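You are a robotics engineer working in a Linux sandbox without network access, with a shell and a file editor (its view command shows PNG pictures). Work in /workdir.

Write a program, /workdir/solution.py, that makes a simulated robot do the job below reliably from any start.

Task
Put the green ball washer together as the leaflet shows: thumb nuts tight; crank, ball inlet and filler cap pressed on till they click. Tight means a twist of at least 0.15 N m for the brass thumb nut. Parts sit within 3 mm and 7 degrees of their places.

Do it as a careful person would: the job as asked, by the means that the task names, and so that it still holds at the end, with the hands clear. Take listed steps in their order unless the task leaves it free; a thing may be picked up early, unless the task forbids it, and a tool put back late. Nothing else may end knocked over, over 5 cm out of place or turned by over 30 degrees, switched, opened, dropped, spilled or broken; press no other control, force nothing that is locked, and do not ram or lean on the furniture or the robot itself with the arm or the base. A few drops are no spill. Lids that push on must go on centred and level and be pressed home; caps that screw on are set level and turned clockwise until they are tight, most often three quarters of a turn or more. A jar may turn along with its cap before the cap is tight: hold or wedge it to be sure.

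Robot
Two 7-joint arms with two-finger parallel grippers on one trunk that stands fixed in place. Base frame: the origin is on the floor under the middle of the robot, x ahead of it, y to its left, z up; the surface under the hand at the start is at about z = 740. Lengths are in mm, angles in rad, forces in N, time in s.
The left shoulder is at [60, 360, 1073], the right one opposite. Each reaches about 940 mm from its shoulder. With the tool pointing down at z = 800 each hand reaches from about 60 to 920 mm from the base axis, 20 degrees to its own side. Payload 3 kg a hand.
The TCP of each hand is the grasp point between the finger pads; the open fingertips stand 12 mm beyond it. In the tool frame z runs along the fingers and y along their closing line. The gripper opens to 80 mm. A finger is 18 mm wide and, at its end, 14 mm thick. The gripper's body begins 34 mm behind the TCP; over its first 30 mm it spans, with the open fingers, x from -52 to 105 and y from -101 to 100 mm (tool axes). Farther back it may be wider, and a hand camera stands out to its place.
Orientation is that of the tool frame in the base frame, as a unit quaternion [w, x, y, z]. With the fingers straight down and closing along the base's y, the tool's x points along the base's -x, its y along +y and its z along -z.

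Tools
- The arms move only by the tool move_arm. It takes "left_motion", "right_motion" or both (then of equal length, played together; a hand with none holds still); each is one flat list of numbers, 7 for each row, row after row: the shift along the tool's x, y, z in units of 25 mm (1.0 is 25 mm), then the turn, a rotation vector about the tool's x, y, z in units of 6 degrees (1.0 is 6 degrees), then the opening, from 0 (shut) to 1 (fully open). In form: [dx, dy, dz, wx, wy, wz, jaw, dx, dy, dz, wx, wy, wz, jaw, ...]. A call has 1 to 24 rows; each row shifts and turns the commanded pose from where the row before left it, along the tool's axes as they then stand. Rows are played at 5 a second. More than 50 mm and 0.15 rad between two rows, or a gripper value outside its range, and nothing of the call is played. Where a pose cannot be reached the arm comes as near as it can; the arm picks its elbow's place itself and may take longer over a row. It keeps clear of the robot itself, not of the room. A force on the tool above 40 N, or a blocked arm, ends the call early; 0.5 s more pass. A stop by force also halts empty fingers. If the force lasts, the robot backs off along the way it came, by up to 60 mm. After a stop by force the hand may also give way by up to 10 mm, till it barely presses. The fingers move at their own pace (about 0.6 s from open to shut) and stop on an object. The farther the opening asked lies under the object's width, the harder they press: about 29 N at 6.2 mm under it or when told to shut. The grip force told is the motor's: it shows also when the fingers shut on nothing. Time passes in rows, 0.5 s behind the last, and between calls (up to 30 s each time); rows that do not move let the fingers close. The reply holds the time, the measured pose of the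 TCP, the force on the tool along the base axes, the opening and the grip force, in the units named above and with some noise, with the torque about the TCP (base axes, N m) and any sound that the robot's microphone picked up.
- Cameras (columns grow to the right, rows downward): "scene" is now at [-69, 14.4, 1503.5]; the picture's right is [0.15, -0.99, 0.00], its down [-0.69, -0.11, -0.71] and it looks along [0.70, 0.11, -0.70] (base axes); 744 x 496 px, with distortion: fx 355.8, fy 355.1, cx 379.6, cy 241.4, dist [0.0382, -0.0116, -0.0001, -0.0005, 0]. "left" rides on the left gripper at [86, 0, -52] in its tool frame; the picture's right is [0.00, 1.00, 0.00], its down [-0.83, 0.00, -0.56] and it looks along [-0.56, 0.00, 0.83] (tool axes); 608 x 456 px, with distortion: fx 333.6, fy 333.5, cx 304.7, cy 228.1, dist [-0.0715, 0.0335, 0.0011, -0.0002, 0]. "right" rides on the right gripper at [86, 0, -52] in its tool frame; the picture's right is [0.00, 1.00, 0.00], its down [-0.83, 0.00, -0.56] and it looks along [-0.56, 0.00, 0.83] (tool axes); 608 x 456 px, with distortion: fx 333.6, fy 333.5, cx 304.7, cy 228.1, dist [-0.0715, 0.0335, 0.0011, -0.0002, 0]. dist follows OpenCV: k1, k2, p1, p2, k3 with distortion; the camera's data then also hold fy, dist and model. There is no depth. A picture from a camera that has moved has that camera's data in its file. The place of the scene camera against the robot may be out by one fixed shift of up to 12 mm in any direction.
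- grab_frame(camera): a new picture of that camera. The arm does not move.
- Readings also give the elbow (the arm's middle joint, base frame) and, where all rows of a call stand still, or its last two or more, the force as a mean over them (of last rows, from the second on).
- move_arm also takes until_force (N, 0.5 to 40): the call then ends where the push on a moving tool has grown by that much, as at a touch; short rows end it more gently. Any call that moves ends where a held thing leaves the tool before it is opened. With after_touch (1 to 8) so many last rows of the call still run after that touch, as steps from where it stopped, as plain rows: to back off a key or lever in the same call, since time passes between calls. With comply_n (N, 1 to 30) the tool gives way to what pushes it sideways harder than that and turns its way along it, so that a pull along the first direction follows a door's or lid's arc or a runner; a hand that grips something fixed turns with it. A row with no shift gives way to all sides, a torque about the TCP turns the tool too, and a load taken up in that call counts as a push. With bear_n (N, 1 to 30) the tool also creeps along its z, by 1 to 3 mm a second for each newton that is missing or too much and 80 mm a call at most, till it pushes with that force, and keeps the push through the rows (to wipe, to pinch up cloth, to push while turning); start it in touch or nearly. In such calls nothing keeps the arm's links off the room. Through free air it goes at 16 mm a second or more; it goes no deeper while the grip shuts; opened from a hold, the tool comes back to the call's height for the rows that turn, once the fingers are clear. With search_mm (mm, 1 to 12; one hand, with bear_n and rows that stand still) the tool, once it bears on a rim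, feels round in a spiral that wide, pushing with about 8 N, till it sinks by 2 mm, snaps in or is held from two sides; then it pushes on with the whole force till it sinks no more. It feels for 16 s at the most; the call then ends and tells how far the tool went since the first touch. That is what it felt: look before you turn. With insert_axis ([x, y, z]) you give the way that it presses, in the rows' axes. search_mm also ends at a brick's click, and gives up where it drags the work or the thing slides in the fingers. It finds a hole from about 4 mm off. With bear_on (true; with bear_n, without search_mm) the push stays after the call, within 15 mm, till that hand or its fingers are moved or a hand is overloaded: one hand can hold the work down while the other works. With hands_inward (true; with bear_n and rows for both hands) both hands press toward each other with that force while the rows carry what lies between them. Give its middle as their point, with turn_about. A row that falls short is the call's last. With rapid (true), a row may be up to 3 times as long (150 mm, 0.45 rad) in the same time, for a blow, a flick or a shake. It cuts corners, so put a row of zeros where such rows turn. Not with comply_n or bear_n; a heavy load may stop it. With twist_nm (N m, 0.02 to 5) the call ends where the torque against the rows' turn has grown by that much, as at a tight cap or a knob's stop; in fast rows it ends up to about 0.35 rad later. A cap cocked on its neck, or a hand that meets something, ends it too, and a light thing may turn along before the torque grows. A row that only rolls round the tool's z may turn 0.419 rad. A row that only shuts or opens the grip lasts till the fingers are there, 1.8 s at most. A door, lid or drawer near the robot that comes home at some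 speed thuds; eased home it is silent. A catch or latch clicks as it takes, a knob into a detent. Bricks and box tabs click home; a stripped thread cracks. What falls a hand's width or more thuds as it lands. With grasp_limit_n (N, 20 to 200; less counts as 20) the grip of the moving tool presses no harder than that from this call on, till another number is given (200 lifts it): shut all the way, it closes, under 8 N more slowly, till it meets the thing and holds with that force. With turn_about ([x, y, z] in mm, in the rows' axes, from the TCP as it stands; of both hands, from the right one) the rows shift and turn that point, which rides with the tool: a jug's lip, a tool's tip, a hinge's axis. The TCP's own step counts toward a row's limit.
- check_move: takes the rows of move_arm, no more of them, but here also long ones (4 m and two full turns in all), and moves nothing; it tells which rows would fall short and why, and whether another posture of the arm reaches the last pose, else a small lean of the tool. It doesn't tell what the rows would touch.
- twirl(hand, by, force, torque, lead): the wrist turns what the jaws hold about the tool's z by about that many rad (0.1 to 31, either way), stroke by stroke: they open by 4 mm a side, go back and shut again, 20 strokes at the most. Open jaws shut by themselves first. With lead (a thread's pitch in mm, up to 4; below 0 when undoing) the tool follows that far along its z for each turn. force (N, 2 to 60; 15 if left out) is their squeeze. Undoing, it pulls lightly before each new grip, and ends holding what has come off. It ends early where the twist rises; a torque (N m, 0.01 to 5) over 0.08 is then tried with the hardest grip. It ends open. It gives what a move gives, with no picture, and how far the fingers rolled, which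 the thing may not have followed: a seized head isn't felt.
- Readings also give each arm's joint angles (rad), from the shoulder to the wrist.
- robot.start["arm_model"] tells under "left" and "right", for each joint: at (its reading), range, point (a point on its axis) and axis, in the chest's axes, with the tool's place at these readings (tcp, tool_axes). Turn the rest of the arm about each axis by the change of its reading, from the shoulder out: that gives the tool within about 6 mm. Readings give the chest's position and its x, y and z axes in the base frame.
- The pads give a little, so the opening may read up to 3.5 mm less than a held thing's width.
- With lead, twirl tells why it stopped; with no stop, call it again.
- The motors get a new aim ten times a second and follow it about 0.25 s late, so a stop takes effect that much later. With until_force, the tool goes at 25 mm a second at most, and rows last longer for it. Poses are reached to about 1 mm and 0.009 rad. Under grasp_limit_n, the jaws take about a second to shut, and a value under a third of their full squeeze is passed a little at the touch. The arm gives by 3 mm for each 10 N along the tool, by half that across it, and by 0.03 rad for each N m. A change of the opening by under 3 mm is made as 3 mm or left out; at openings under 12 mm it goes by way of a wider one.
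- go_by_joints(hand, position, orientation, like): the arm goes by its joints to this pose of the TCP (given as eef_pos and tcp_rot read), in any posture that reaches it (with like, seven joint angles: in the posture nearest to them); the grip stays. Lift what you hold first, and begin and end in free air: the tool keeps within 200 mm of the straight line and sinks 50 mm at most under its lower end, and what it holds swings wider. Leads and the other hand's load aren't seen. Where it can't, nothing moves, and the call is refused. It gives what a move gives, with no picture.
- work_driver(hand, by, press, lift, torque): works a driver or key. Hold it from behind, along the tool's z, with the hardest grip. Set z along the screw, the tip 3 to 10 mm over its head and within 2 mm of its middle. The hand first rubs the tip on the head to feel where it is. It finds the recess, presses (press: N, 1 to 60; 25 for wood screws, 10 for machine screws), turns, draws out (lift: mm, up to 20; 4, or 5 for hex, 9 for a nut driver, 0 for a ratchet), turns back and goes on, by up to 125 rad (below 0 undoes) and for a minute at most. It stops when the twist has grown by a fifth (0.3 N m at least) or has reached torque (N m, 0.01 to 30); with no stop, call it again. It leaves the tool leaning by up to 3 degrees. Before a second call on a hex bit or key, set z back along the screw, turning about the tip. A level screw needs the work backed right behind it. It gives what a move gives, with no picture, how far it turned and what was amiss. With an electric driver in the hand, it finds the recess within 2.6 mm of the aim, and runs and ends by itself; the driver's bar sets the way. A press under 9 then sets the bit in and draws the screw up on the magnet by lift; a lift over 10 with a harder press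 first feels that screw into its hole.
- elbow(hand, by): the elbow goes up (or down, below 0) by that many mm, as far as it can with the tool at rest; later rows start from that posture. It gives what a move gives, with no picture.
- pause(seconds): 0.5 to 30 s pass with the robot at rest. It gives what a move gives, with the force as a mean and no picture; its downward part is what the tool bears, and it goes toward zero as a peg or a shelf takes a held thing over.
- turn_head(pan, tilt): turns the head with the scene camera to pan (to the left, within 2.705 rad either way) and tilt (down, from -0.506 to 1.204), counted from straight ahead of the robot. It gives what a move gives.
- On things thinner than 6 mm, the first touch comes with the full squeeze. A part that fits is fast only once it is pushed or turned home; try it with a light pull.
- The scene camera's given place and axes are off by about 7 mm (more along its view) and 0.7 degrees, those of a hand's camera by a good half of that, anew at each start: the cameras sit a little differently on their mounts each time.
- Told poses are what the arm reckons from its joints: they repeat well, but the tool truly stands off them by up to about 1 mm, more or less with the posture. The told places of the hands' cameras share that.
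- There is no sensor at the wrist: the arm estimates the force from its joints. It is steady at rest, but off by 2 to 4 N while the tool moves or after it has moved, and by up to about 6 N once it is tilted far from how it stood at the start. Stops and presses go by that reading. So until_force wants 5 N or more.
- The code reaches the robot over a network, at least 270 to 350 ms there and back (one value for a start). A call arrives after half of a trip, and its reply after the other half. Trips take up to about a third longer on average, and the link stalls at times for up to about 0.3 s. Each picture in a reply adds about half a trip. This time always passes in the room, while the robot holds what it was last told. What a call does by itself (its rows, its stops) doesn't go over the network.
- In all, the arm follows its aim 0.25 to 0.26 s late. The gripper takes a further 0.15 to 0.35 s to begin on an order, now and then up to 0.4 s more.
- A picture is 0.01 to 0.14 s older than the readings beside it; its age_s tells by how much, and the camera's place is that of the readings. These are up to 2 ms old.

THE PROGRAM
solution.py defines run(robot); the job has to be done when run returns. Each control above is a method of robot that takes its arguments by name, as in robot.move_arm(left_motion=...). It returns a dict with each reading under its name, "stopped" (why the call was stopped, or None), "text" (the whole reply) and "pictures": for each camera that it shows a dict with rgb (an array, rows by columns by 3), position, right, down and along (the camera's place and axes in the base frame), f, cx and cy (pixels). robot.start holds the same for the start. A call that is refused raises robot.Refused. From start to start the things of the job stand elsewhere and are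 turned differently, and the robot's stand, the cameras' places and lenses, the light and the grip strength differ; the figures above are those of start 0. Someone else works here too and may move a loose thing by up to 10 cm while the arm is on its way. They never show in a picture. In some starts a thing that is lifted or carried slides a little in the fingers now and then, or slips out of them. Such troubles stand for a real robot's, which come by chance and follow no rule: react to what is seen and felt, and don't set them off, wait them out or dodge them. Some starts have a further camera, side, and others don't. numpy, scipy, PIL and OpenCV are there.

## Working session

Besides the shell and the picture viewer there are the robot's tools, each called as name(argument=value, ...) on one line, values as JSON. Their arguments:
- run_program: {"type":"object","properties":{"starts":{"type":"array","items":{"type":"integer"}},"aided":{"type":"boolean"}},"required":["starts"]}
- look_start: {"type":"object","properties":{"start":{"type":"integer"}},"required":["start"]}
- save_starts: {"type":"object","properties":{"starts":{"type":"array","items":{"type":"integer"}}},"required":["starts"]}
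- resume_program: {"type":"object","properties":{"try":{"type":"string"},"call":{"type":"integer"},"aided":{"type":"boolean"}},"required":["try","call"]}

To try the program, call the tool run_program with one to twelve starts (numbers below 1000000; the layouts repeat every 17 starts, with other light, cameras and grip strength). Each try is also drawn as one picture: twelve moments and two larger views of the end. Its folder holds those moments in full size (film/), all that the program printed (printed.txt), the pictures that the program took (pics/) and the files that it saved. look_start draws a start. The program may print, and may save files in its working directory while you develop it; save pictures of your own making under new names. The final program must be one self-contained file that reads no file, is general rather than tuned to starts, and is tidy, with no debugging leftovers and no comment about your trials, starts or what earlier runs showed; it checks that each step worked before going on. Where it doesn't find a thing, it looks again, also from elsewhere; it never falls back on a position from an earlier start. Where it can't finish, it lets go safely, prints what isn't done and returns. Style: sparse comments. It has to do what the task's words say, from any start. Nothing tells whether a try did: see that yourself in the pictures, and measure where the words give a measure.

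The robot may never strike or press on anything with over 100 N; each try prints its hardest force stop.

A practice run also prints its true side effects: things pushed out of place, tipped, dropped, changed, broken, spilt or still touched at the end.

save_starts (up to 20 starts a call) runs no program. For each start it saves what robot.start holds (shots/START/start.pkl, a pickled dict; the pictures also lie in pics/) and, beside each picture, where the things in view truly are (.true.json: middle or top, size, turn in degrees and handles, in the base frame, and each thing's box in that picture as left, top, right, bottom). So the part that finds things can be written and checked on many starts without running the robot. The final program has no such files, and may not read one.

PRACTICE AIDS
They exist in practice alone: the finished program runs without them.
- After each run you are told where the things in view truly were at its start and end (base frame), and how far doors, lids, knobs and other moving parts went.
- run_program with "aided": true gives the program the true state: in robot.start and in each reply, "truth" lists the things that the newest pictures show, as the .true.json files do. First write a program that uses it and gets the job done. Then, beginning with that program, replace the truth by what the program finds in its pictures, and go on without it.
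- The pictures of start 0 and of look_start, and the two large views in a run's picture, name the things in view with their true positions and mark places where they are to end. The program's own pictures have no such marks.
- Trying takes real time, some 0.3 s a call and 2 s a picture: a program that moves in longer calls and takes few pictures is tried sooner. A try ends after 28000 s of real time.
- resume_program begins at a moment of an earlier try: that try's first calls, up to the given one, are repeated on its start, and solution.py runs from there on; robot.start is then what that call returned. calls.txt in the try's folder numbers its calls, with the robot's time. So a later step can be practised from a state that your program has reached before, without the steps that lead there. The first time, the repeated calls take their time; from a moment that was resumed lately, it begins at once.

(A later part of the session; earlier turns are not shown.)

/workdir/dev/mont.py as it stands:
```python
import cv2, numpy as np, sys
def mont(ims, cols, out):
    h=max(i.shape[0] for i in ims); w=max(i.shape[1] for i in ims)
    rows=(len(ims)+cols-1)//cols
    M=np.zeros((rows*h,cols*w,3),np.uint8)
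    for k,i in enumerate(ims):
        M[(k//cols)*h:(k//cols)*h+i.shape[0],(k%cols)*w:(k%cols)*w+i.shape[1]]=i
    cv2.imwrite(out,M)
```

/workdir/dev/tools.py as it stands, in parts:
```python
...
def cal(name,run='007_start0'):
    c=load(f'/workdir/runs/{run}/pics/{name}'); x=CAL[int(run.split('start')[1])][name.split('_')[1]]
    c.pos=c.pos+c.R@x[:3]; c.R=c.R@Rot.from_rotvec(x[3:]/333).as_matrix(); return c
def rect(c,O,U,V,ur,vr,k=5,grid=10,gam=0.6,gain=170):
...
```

run_program(starts=[0], aided=true)

```text
start 0: the program ran to its end; ended at 42 s after 26 calls; force stops 0; side effects: none; picture: runs/008_start0/film.png
truly, at the start (base frame, mm): blue brush pad middle [805.0, 197.0, 770.0], turned -88.0 degrees; white lower bearing middle [603.0, -77.0, 748.0], turned -86.0 degrees; black upper bearing middle [662.0, -227.0, 756.0], turned -66.0 degrees; blue brush pad middle [902.0, 277.0, 770.0], turned -55.0 degrees; white lower bearing middle [785.0, -58.0, 748.0], turned -89.0 degrees; black upper bearing middle [825.0, -309.0, 756.0], turned -58.0 degrees; cream brush roller middle [805.0, -166.0, 772.0], turned 13.0 degrees; green washer lid middle [643.0, 258.0, 752.0], turned -91.0 degrees; white flag sign middle [799.0, 402.0, 780.0], turned -87.0 degrees; red-handled crank middle [642.0, -143.0, 750.0], turned -14.0 degrees; brass thumb nut middle [541.0, -214.0, 746.0], turned -89.0 degrees; brass thumb nut middle [586.0, -249.0, 746.0], turned -84.0 degrees; brass thumb nut middle [563.0, -158.0, 746.0], turned -107.0 degrees; brass thumb nut middle [601.0, -208.0, 746.0], turned -95.0 degrees; yellow ball inlet middle [589.0, 419.0, 755.0], turned -69.0 degrees; blue filler cap middle [688.0, 404.0, 750.0], turned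 -56.0 degrees
truly, at the end (base frame, mm): blue brush pad middle [805.0, 197.0, 770.0], turned -88.0 degrees; white lower bearing middle [603.0, -77.0, 748.0], turned -86.0 degrees; black upper bearing middle [662.0, -227.0, 756.0], turned -66.0 degrees; blue brush pad middle [902.0, 277.0, 770.0], turned -55.0 degrees; white lower bearing middle [785.0, -58.0, 748.0], turned -89.0 degrees; black upper bearing middle [825.0, -309.0, 756.0], turned -58.0 degrees; cream brush roller middle [805.0, -166.0, 772.0], turned 13.0 degrees; green washer lid middle [643.0, 258.0, 752.0], turned -91.0 degrees; white flag sign middle [799.0, 402.0, 780.0], turned -87.0 degrees; red-handled crank middle [642.0, -143.0, 750.0], turned -14.0 degrees; brass thumb nut middle [541.0, -214.0, 746.0], turned -89.0 degrees; brass thumb nut middle [586.0, -249.0, 746.0], turned -84.0 degrees; brass thumb nut middle [563.0, -158.0, 746.0], turned -107.0 degrees; brass thumb nut middle [601.0, -208.0, 746.0], turned -95.0 degrees; yellow ball inlet middle [589.0, 419.0, 755.0], turned -69.0 degrees; blue filler cap middle [688.0, 404.0, 750.0], turned -56.0 degrees
left t 0.9 to [ 560.  330. 1100.] err [-0.2  0.4 -0.3] [0.002 0.    0.   ] F [-2.8, -2.5, 1.2] open 80.1 None [] [0.089, -0.161, -0.028, 2.178, -0.005, 1.126, 0.065]
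right t 2.4 to [ 560.  -60. 1080.] err [ 0.5 -0.3 -0.1] [-0.002 -0.002 -0.002] F [0.4, -1.1, -0.4] open 80.1 None [] [0.361, 0.101, 0.187, 1.92, -0.024, 1.122, 0.559]
left t 5.7 to [ 560.  250. 1120.] err [ 0.   0.1 -0.1] [ 0.004 -0.001 -0.003] F [-2.0, 0.1, -0.9] open 80.1 None [] [0.251, -0.141, -0.031, 2.105, -0.009, 1.178, -1.351]
left t 8.0 to [ 520.  150. 1130.] err [0.3 0.  0.2] [ 0.003 -0.001 -0.001] F [-0.7, -0.1, 1.4] open 80.1 None [] [0.37, -0.227, -0.202, 2.334, 1.065, 1.127, -1.948]
right t 10.7 to [ 560.  -60. 1080.] err [-0.2 -0.2  0. ] [-0.001  0.002  0.004] F [-1.0, 0.0, -1.4] open 80.1 None [] [0.326, 0.101, 0.222, 1.92, -0.023, 1.124, -0.248]
left t 12.5 to [ 560.  200. 1130.] err [-0.2 -0.3  0.4] [ 0.003 -0.001 -0.001] F [-2.4, -2.5, 1.0] open 80.1 None [] [0.314, -0.117, -0.281, 2.206, 1.023, 1.25, -1.993]
right t 14.6 to [ 560.  -60. 1080.] err [-0.1 -0.1  0.2] [-0.001  0.001  0.003] F [-0.6, -0.8, -0.6] open 80.1 None [] [0.295, 0.103, 0.255, 1.918, -0.03, 1.126, -1.012]
right t 22.4 to [ 560.  -60. 1080.] err [-0.2 -0.4  0.1] [ 0.001 -0.001 -0.008] F [-0.8, -1.7, 1.4] open 80.1 None [] [1.827, 0.775, -1.609, 1.869, 0.794, 1.382, 1.595]
right t 24.6 to [ 560.  -60. 1080.] err [-0.3 -0.2  0.1] [ 0.001 -0.001 -0.003] F [-0.5, -1.4, 1.8] open 16.5 None [] [1.827, 0.775, -1.609, 1.869, 0.794, 1.382, 1.592]
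right t 30.9 to [ 560.  -60. 1080.] err [ 0.1  0.  -0.1] [-0.002  0.     0.002] F [0.4, -1.4, -0.9] open 40.6 None [] [1.801, 0.447, -1.424, 1.899, 0.473, 1.213, 0.213]
right t 33.1 to [ 560.  -60. 1080.] err [ 0.1 -0.1  0. ] [-0.002  0.    -0.002] F [0.1, -1.5, -1.0] open 0.0 None [] [1.801, 0.449, -1.424, 1.899, 0.475, 1.213, 0.218]
left t 37.1 to [ 540.  130. 1060.] err [-0.7  0.   0.8] [ 0.003 -0.005 -0.002] F [-1.9, -2.5, 0.3] open 80.1 None [] [0.363, 0.019, -0.253, 2.337, 1.452, 1.306, -2.327]
right t 39.4 to [ 560.  -60. 1080.] err [ 0.2 -0.3  0. ] [-0.002  0.    -0.002] F [-0.1, -0.6, -0.3] open 80.1 None [] [1.801, 0.449, -1.424, 1.899, 0.473, 1.213, 0.218]
```

```bash
cd /workdir; python3 -c "
import sys,glob; sys.path.insert(0,'dev')
from mont import *
fs=sorted(glob.glob('runs/008_start0/pics/*.png'))[3:]
def L(f):
    i=cv2.imread(f)[::-1,::-1]; i=(255*np.clip(i/200.,0,1)**0.75).astype(np.uint8); cv2.putText(i,f.split('/')[-1],(5,445),0,0.6,(0,255,255),2); return i
ims=[L(f) for f in fs]
mont(ims,4,'v/a.png')
"
```

```text
(no output)
```

View /workdir/v/a.png

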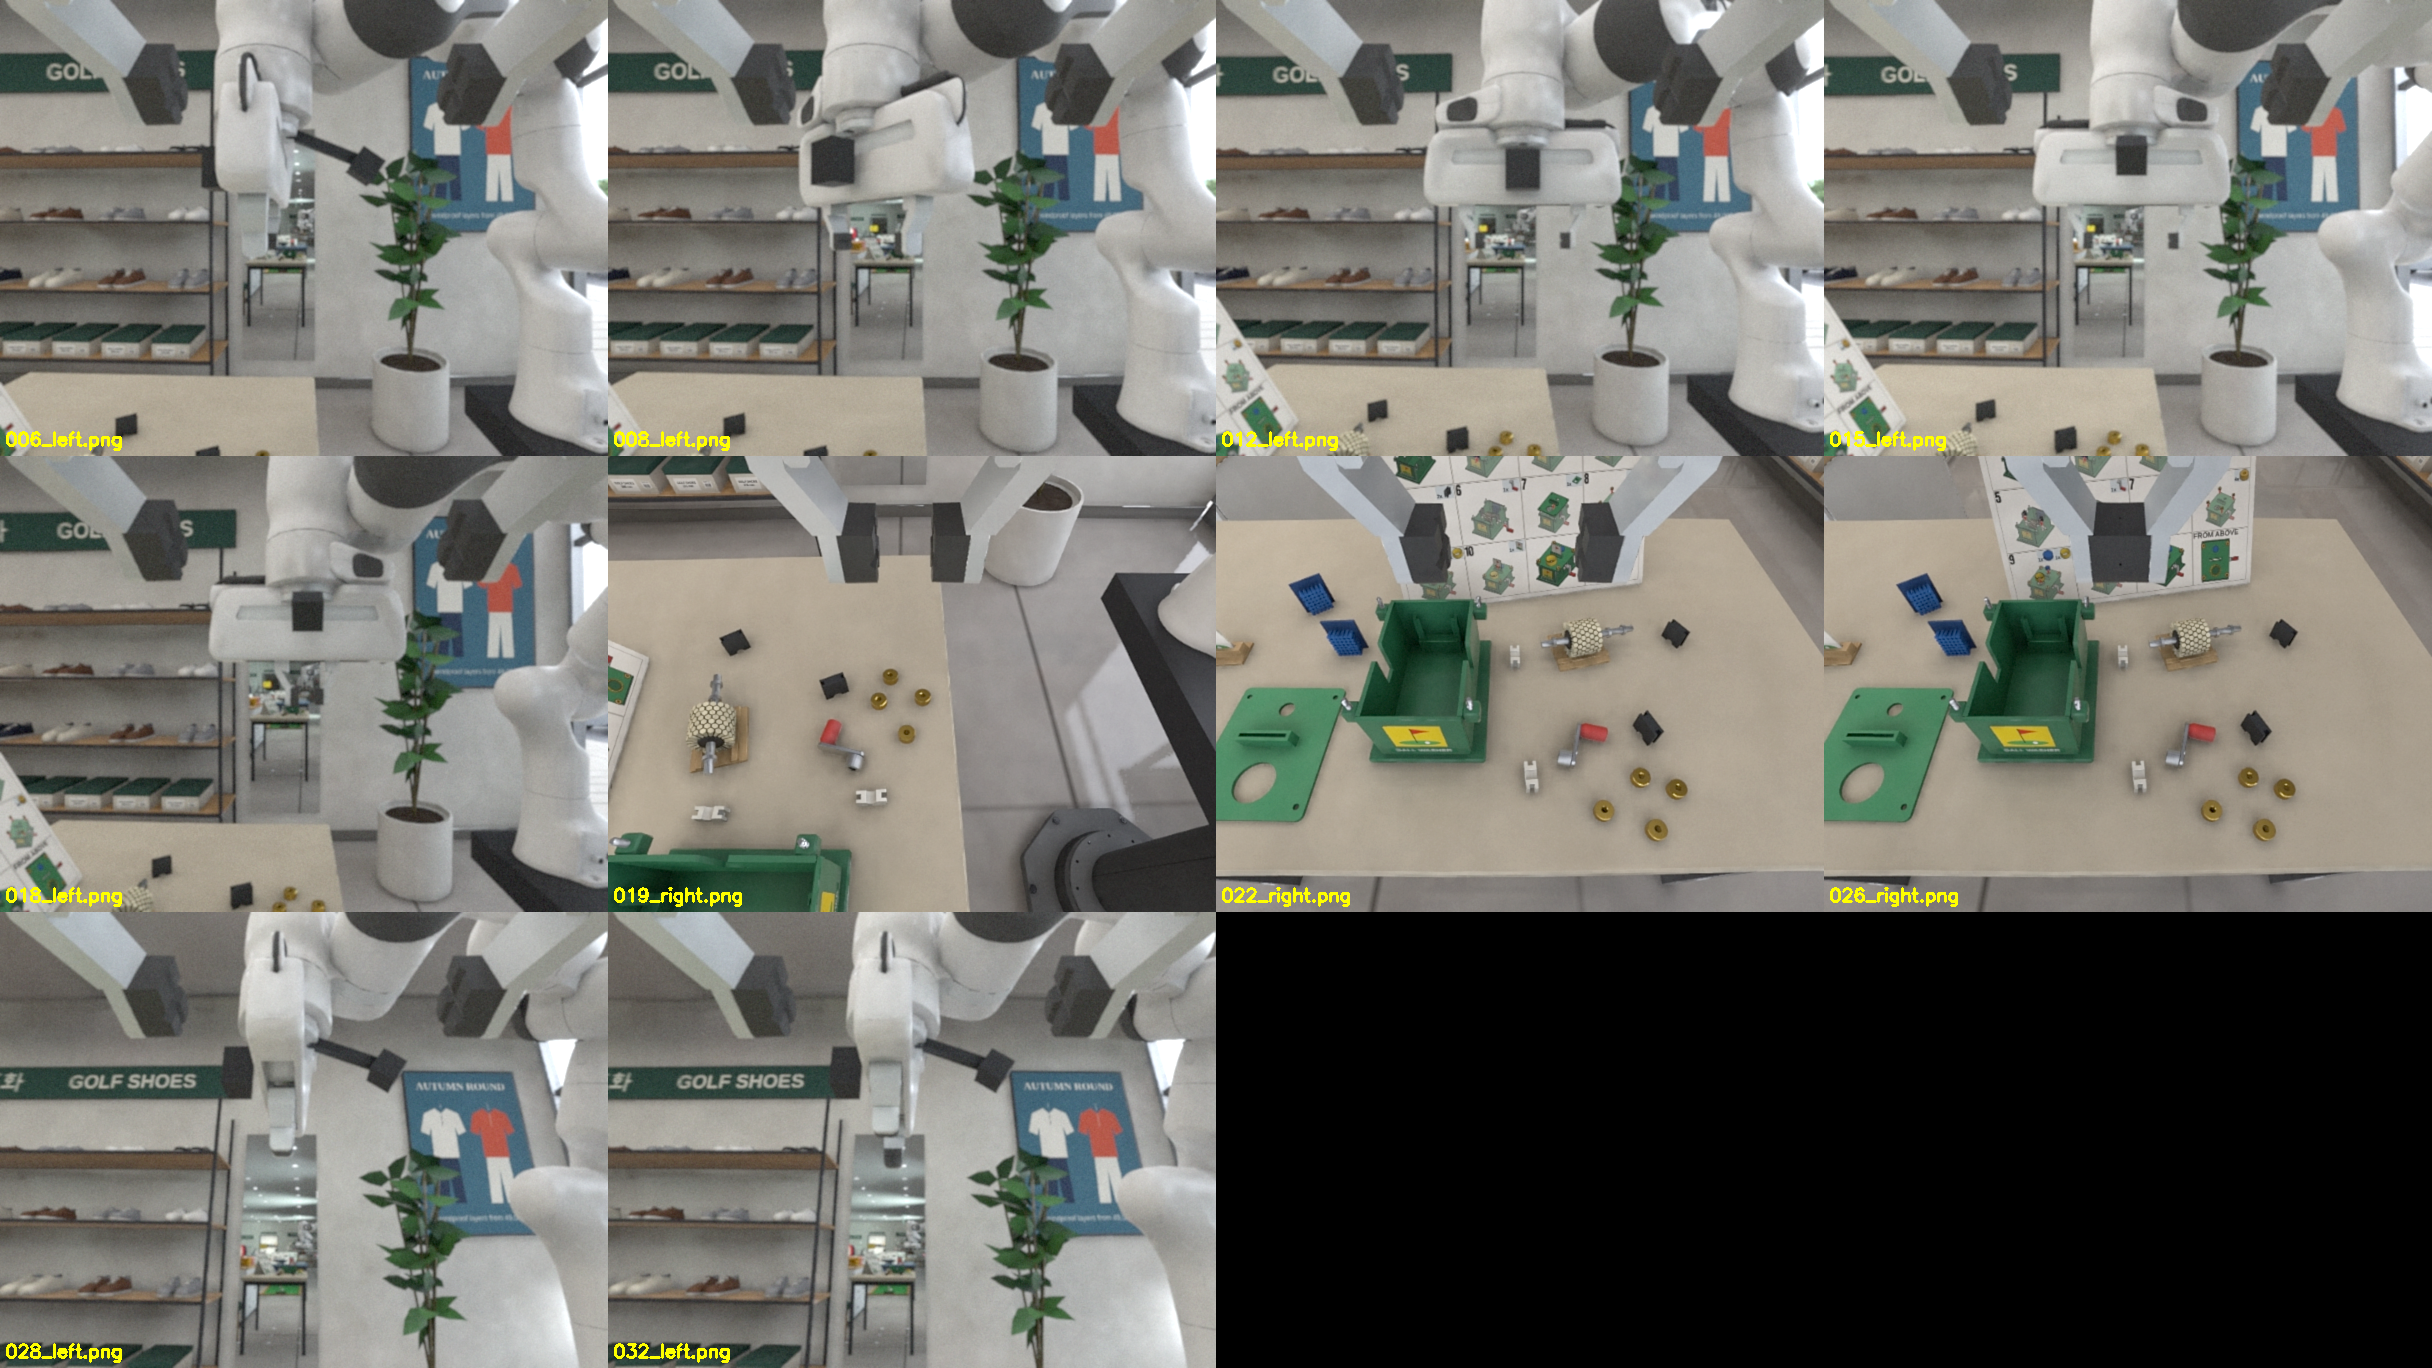

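```bash
cd /workdir; python3 - <<'E'
import sys; sys.path.insert(0,'/workdir/dev')
from tools import *
X,Y,Z=np.eye(3); O=np.array([560,-60,1080.]); r='008_start0'
mont([rect(cal('006_left',r),O,-X,Z,(-130,130),(-30,260),3,20,gain=230,gam=1),rect(cal('028_left',r),O,-X,Z,(-130,130),(-30,260),3,20,gain=230,gam=1),
rect(cal('012_left',r),O,X,Z,(-130,130),(-30,260),3,20,gain=230,gam=1),rect(cal('015_left',r),O,X,Z,(-130,130),(-30,260),3,20,gain=230,gam=1)],2,'v/a.png')
def z(f):
    i=cv2.imread(f'runs/{r}/pics/{f}.png')[300:456,80:530]; i=(255*np.clip(i/130.,0,1)**0.6).astype(np.uint8); return cv2.resize(i,None,fx=3,fy=3,interpolation=cv2.INTER_CUBIC)
mont([z('000_right'),z('022_right'),z('026_right')],1,'v/b.png')
E
```

```text
(no output)
```

View /workdir/v/a.png

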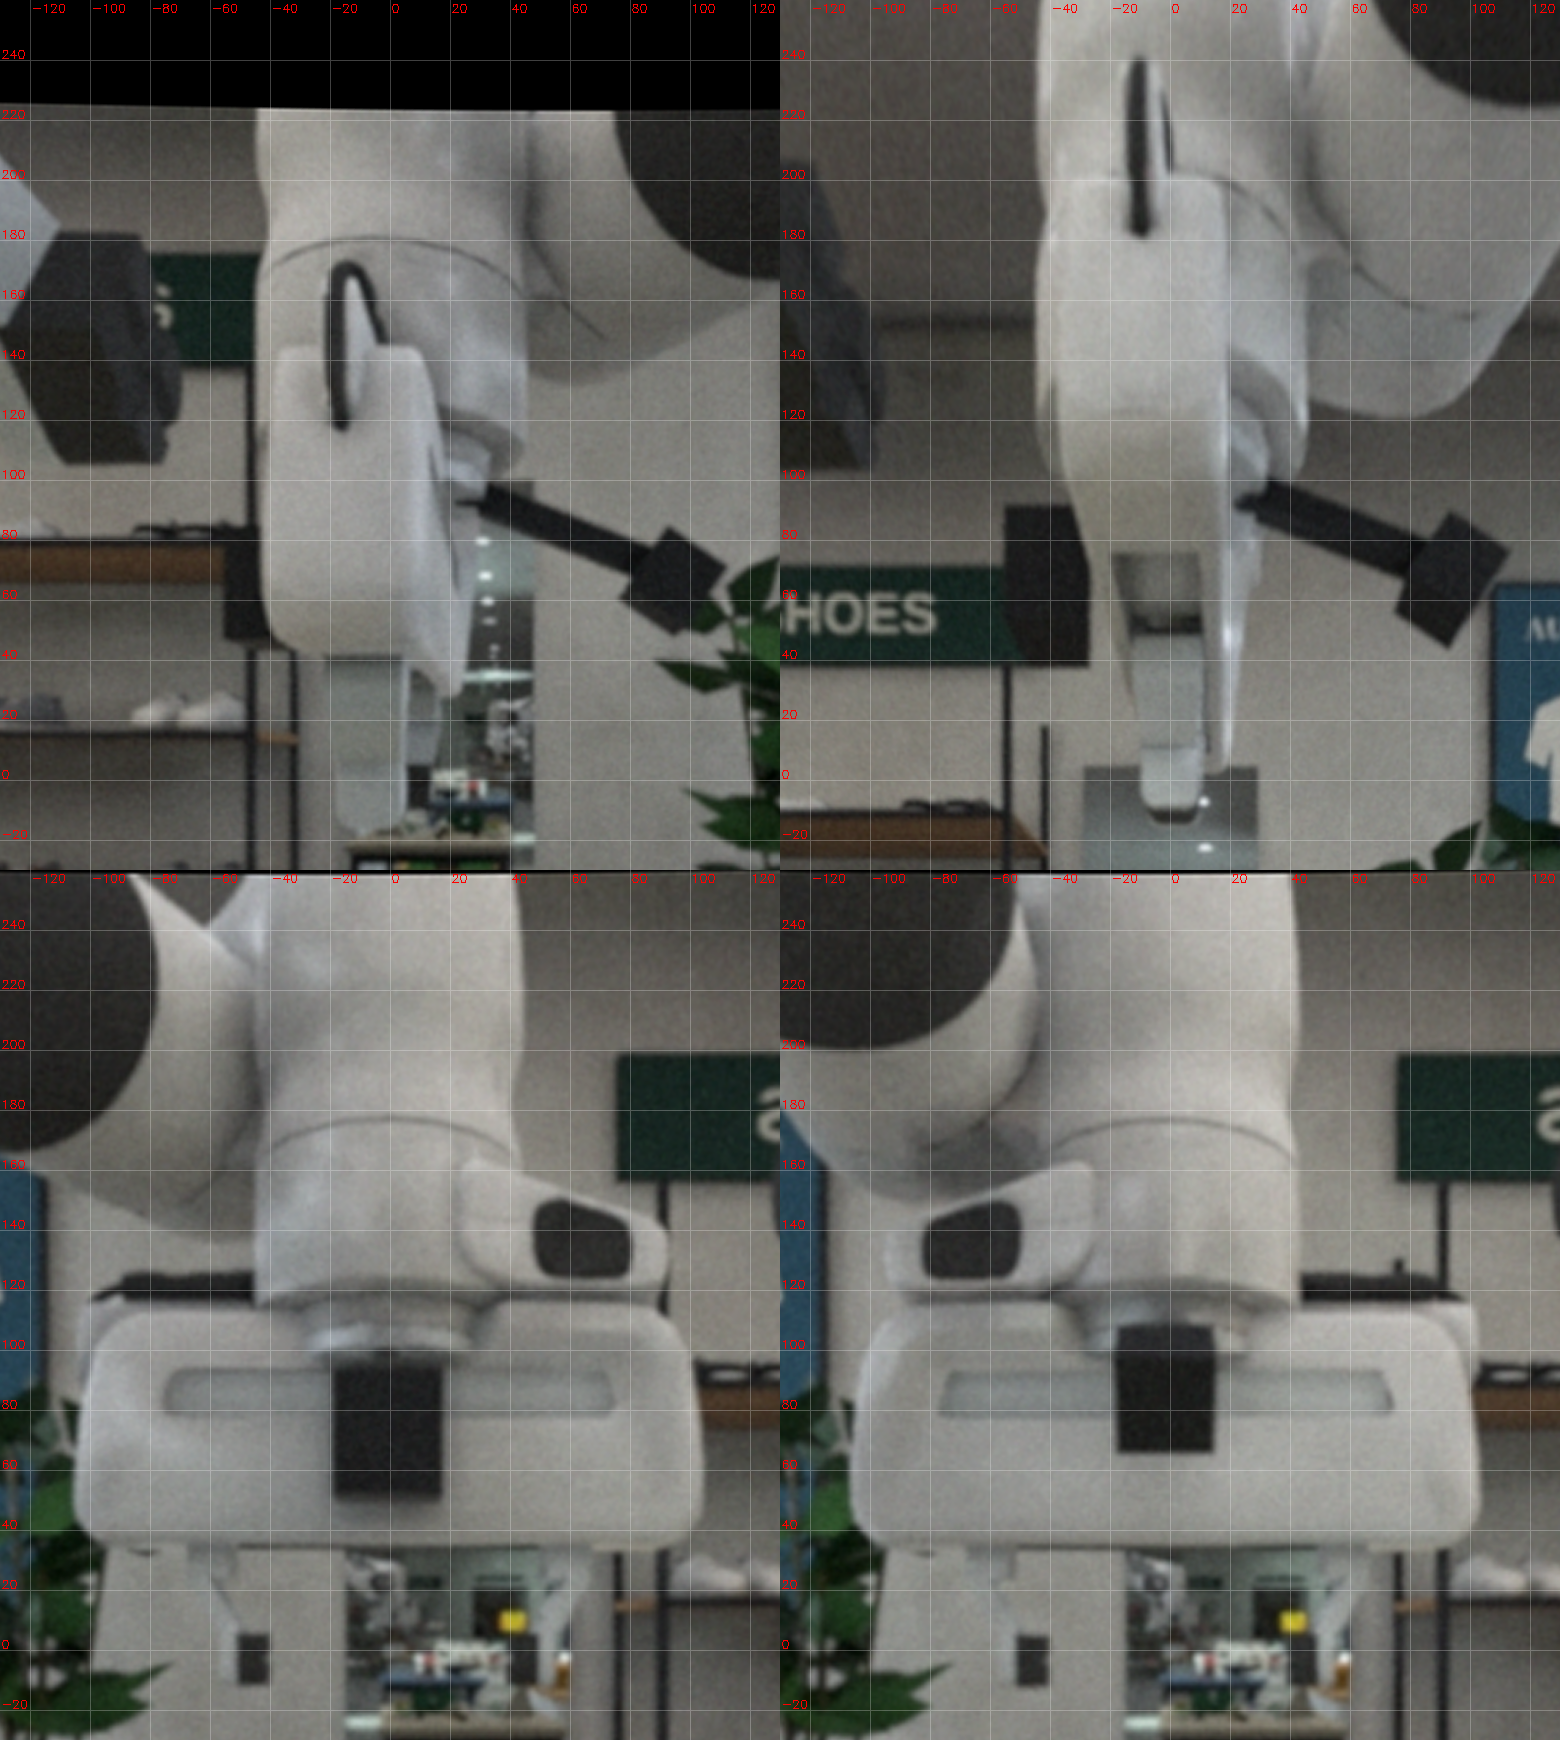

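View /workdir/v/b.png

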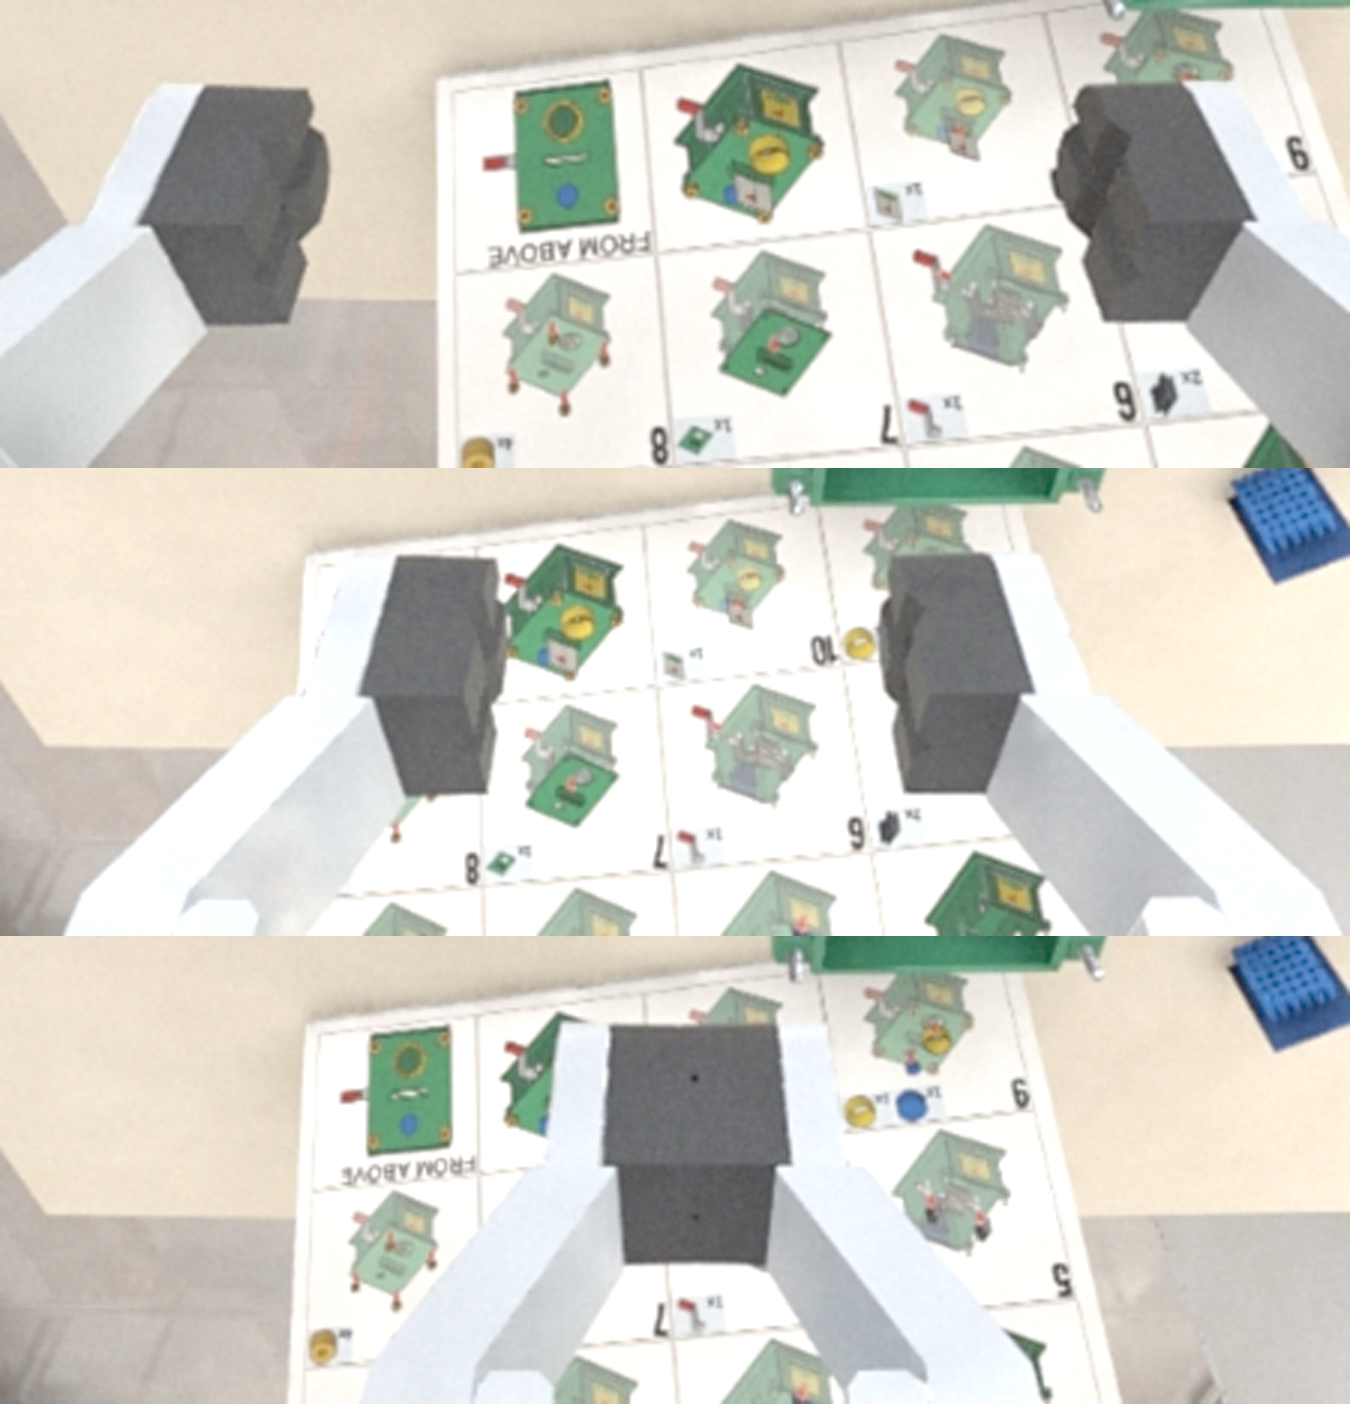

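```bash
cd /workdir; ls -la . src dev runs; wc -l src/*.py dev/*.py solution.py
```

```text
.:
total 44
drwxr-xr-x  9 agent agent 4096 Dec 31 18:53 .
drwxr-xr-x 22 root  root  4096 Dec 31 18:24 ..
drwxr-xr-x  2 agent agent 4096 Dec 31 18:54 dev
drwxr-xr-x  2 agent agent 4096 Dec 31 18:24 pics
drwxr-xr-x  9 agent agent 4096 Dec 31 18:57 runs
drwxr-xr-x 19 agent agent 4096 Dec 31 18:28 shots
-rw-r--r--  1 agent agent 6529 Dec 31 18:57 solution.py
drwxr-xr-x  2 agent agent 4096 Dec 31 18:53 src
drwxr-xr-x  3 agent agent 4096 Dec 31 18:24 start0
drwxr-xr-x  2 agent agent 4096 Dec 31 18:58 v

dev:
total 44
drwxr-xr-x 2 agent agent 4096 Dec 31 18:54 .
drwxr-xr-x 9 agent agent 4096 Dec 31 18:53 ..
-rw-r--r-- 1 agent agent 1967 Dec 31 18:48 ba.py
-rw-r--r-- 1 agent agent 1776 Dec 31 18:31 base.py
-rw-r--r-- 1 agent agent 4020 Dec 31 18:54 dims.py
-rw-r--r-- 1 agent agent  894 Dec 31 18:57 ex1.py
-rw-r--r-- 1 agent agent 1185 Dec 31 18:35 kin.py
-rw-r--r-- 1 agent agent  333 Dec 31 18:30 mont.py
-rw-r--r-- 1 agent agent 2674 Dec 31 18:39 motion.py
-rw-r--r-- 1 agent agent  961 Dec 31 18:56 t.py
-rw-r--r-- 1 agent agent 1634 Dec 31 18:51 tools.py

runs:
total 36
drwxr-xr-x 9 agent agent 4096 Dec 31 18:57 .
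drwxr-xr-x 9 agent agent 4096 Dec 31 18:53 ..
drwxr-xr-x 3 agent agent 4096 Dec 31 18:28 002_start1
drwxr-xr-x 4 agent agent 4096 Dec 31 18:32 003_start0
drwxr-xr-x 4 agent agent 4096 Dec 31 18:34 004_start0
drwxr-xr-x 4 agent agent 4096 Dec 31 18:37 005_start0
drwxr-xr-x 4 agent agent 4096 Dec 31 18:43 006_start7
drwxr-xr-x 4 agent agent 4096 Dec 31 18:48 007_start0
drwxr-xr-x 4 agent agent 4096 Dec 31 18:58 008_start0

src:
total 36
drwxr-xr-x 2 agent agent 4096 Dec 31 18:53 .
drwxr-xr-x 9 agent agent 4096 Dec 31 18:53 ..
-rw-r--r-- 1 agent agent 8448 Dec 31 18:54 a_geom.py
-rw-r--r-- 1 agent agent 4471 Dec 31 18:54 b_models.py
-rw-r--r-- 1 agent agent 5779 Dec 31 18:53 c_vision.py
  201 src/a_geom.py
  108 src/b_models.py
  110 src/c_vision.py
   39 dev/ba.py
   37 dev/base.py
   65 dev/dims.py
   15 dev/ex1.py
   24 dev/kin.py
    8 dev/mont.py
   49 dev/motion.py
   21 dev/t.py
   25 dev/tools.py
  125 solution.py
  827 total
```

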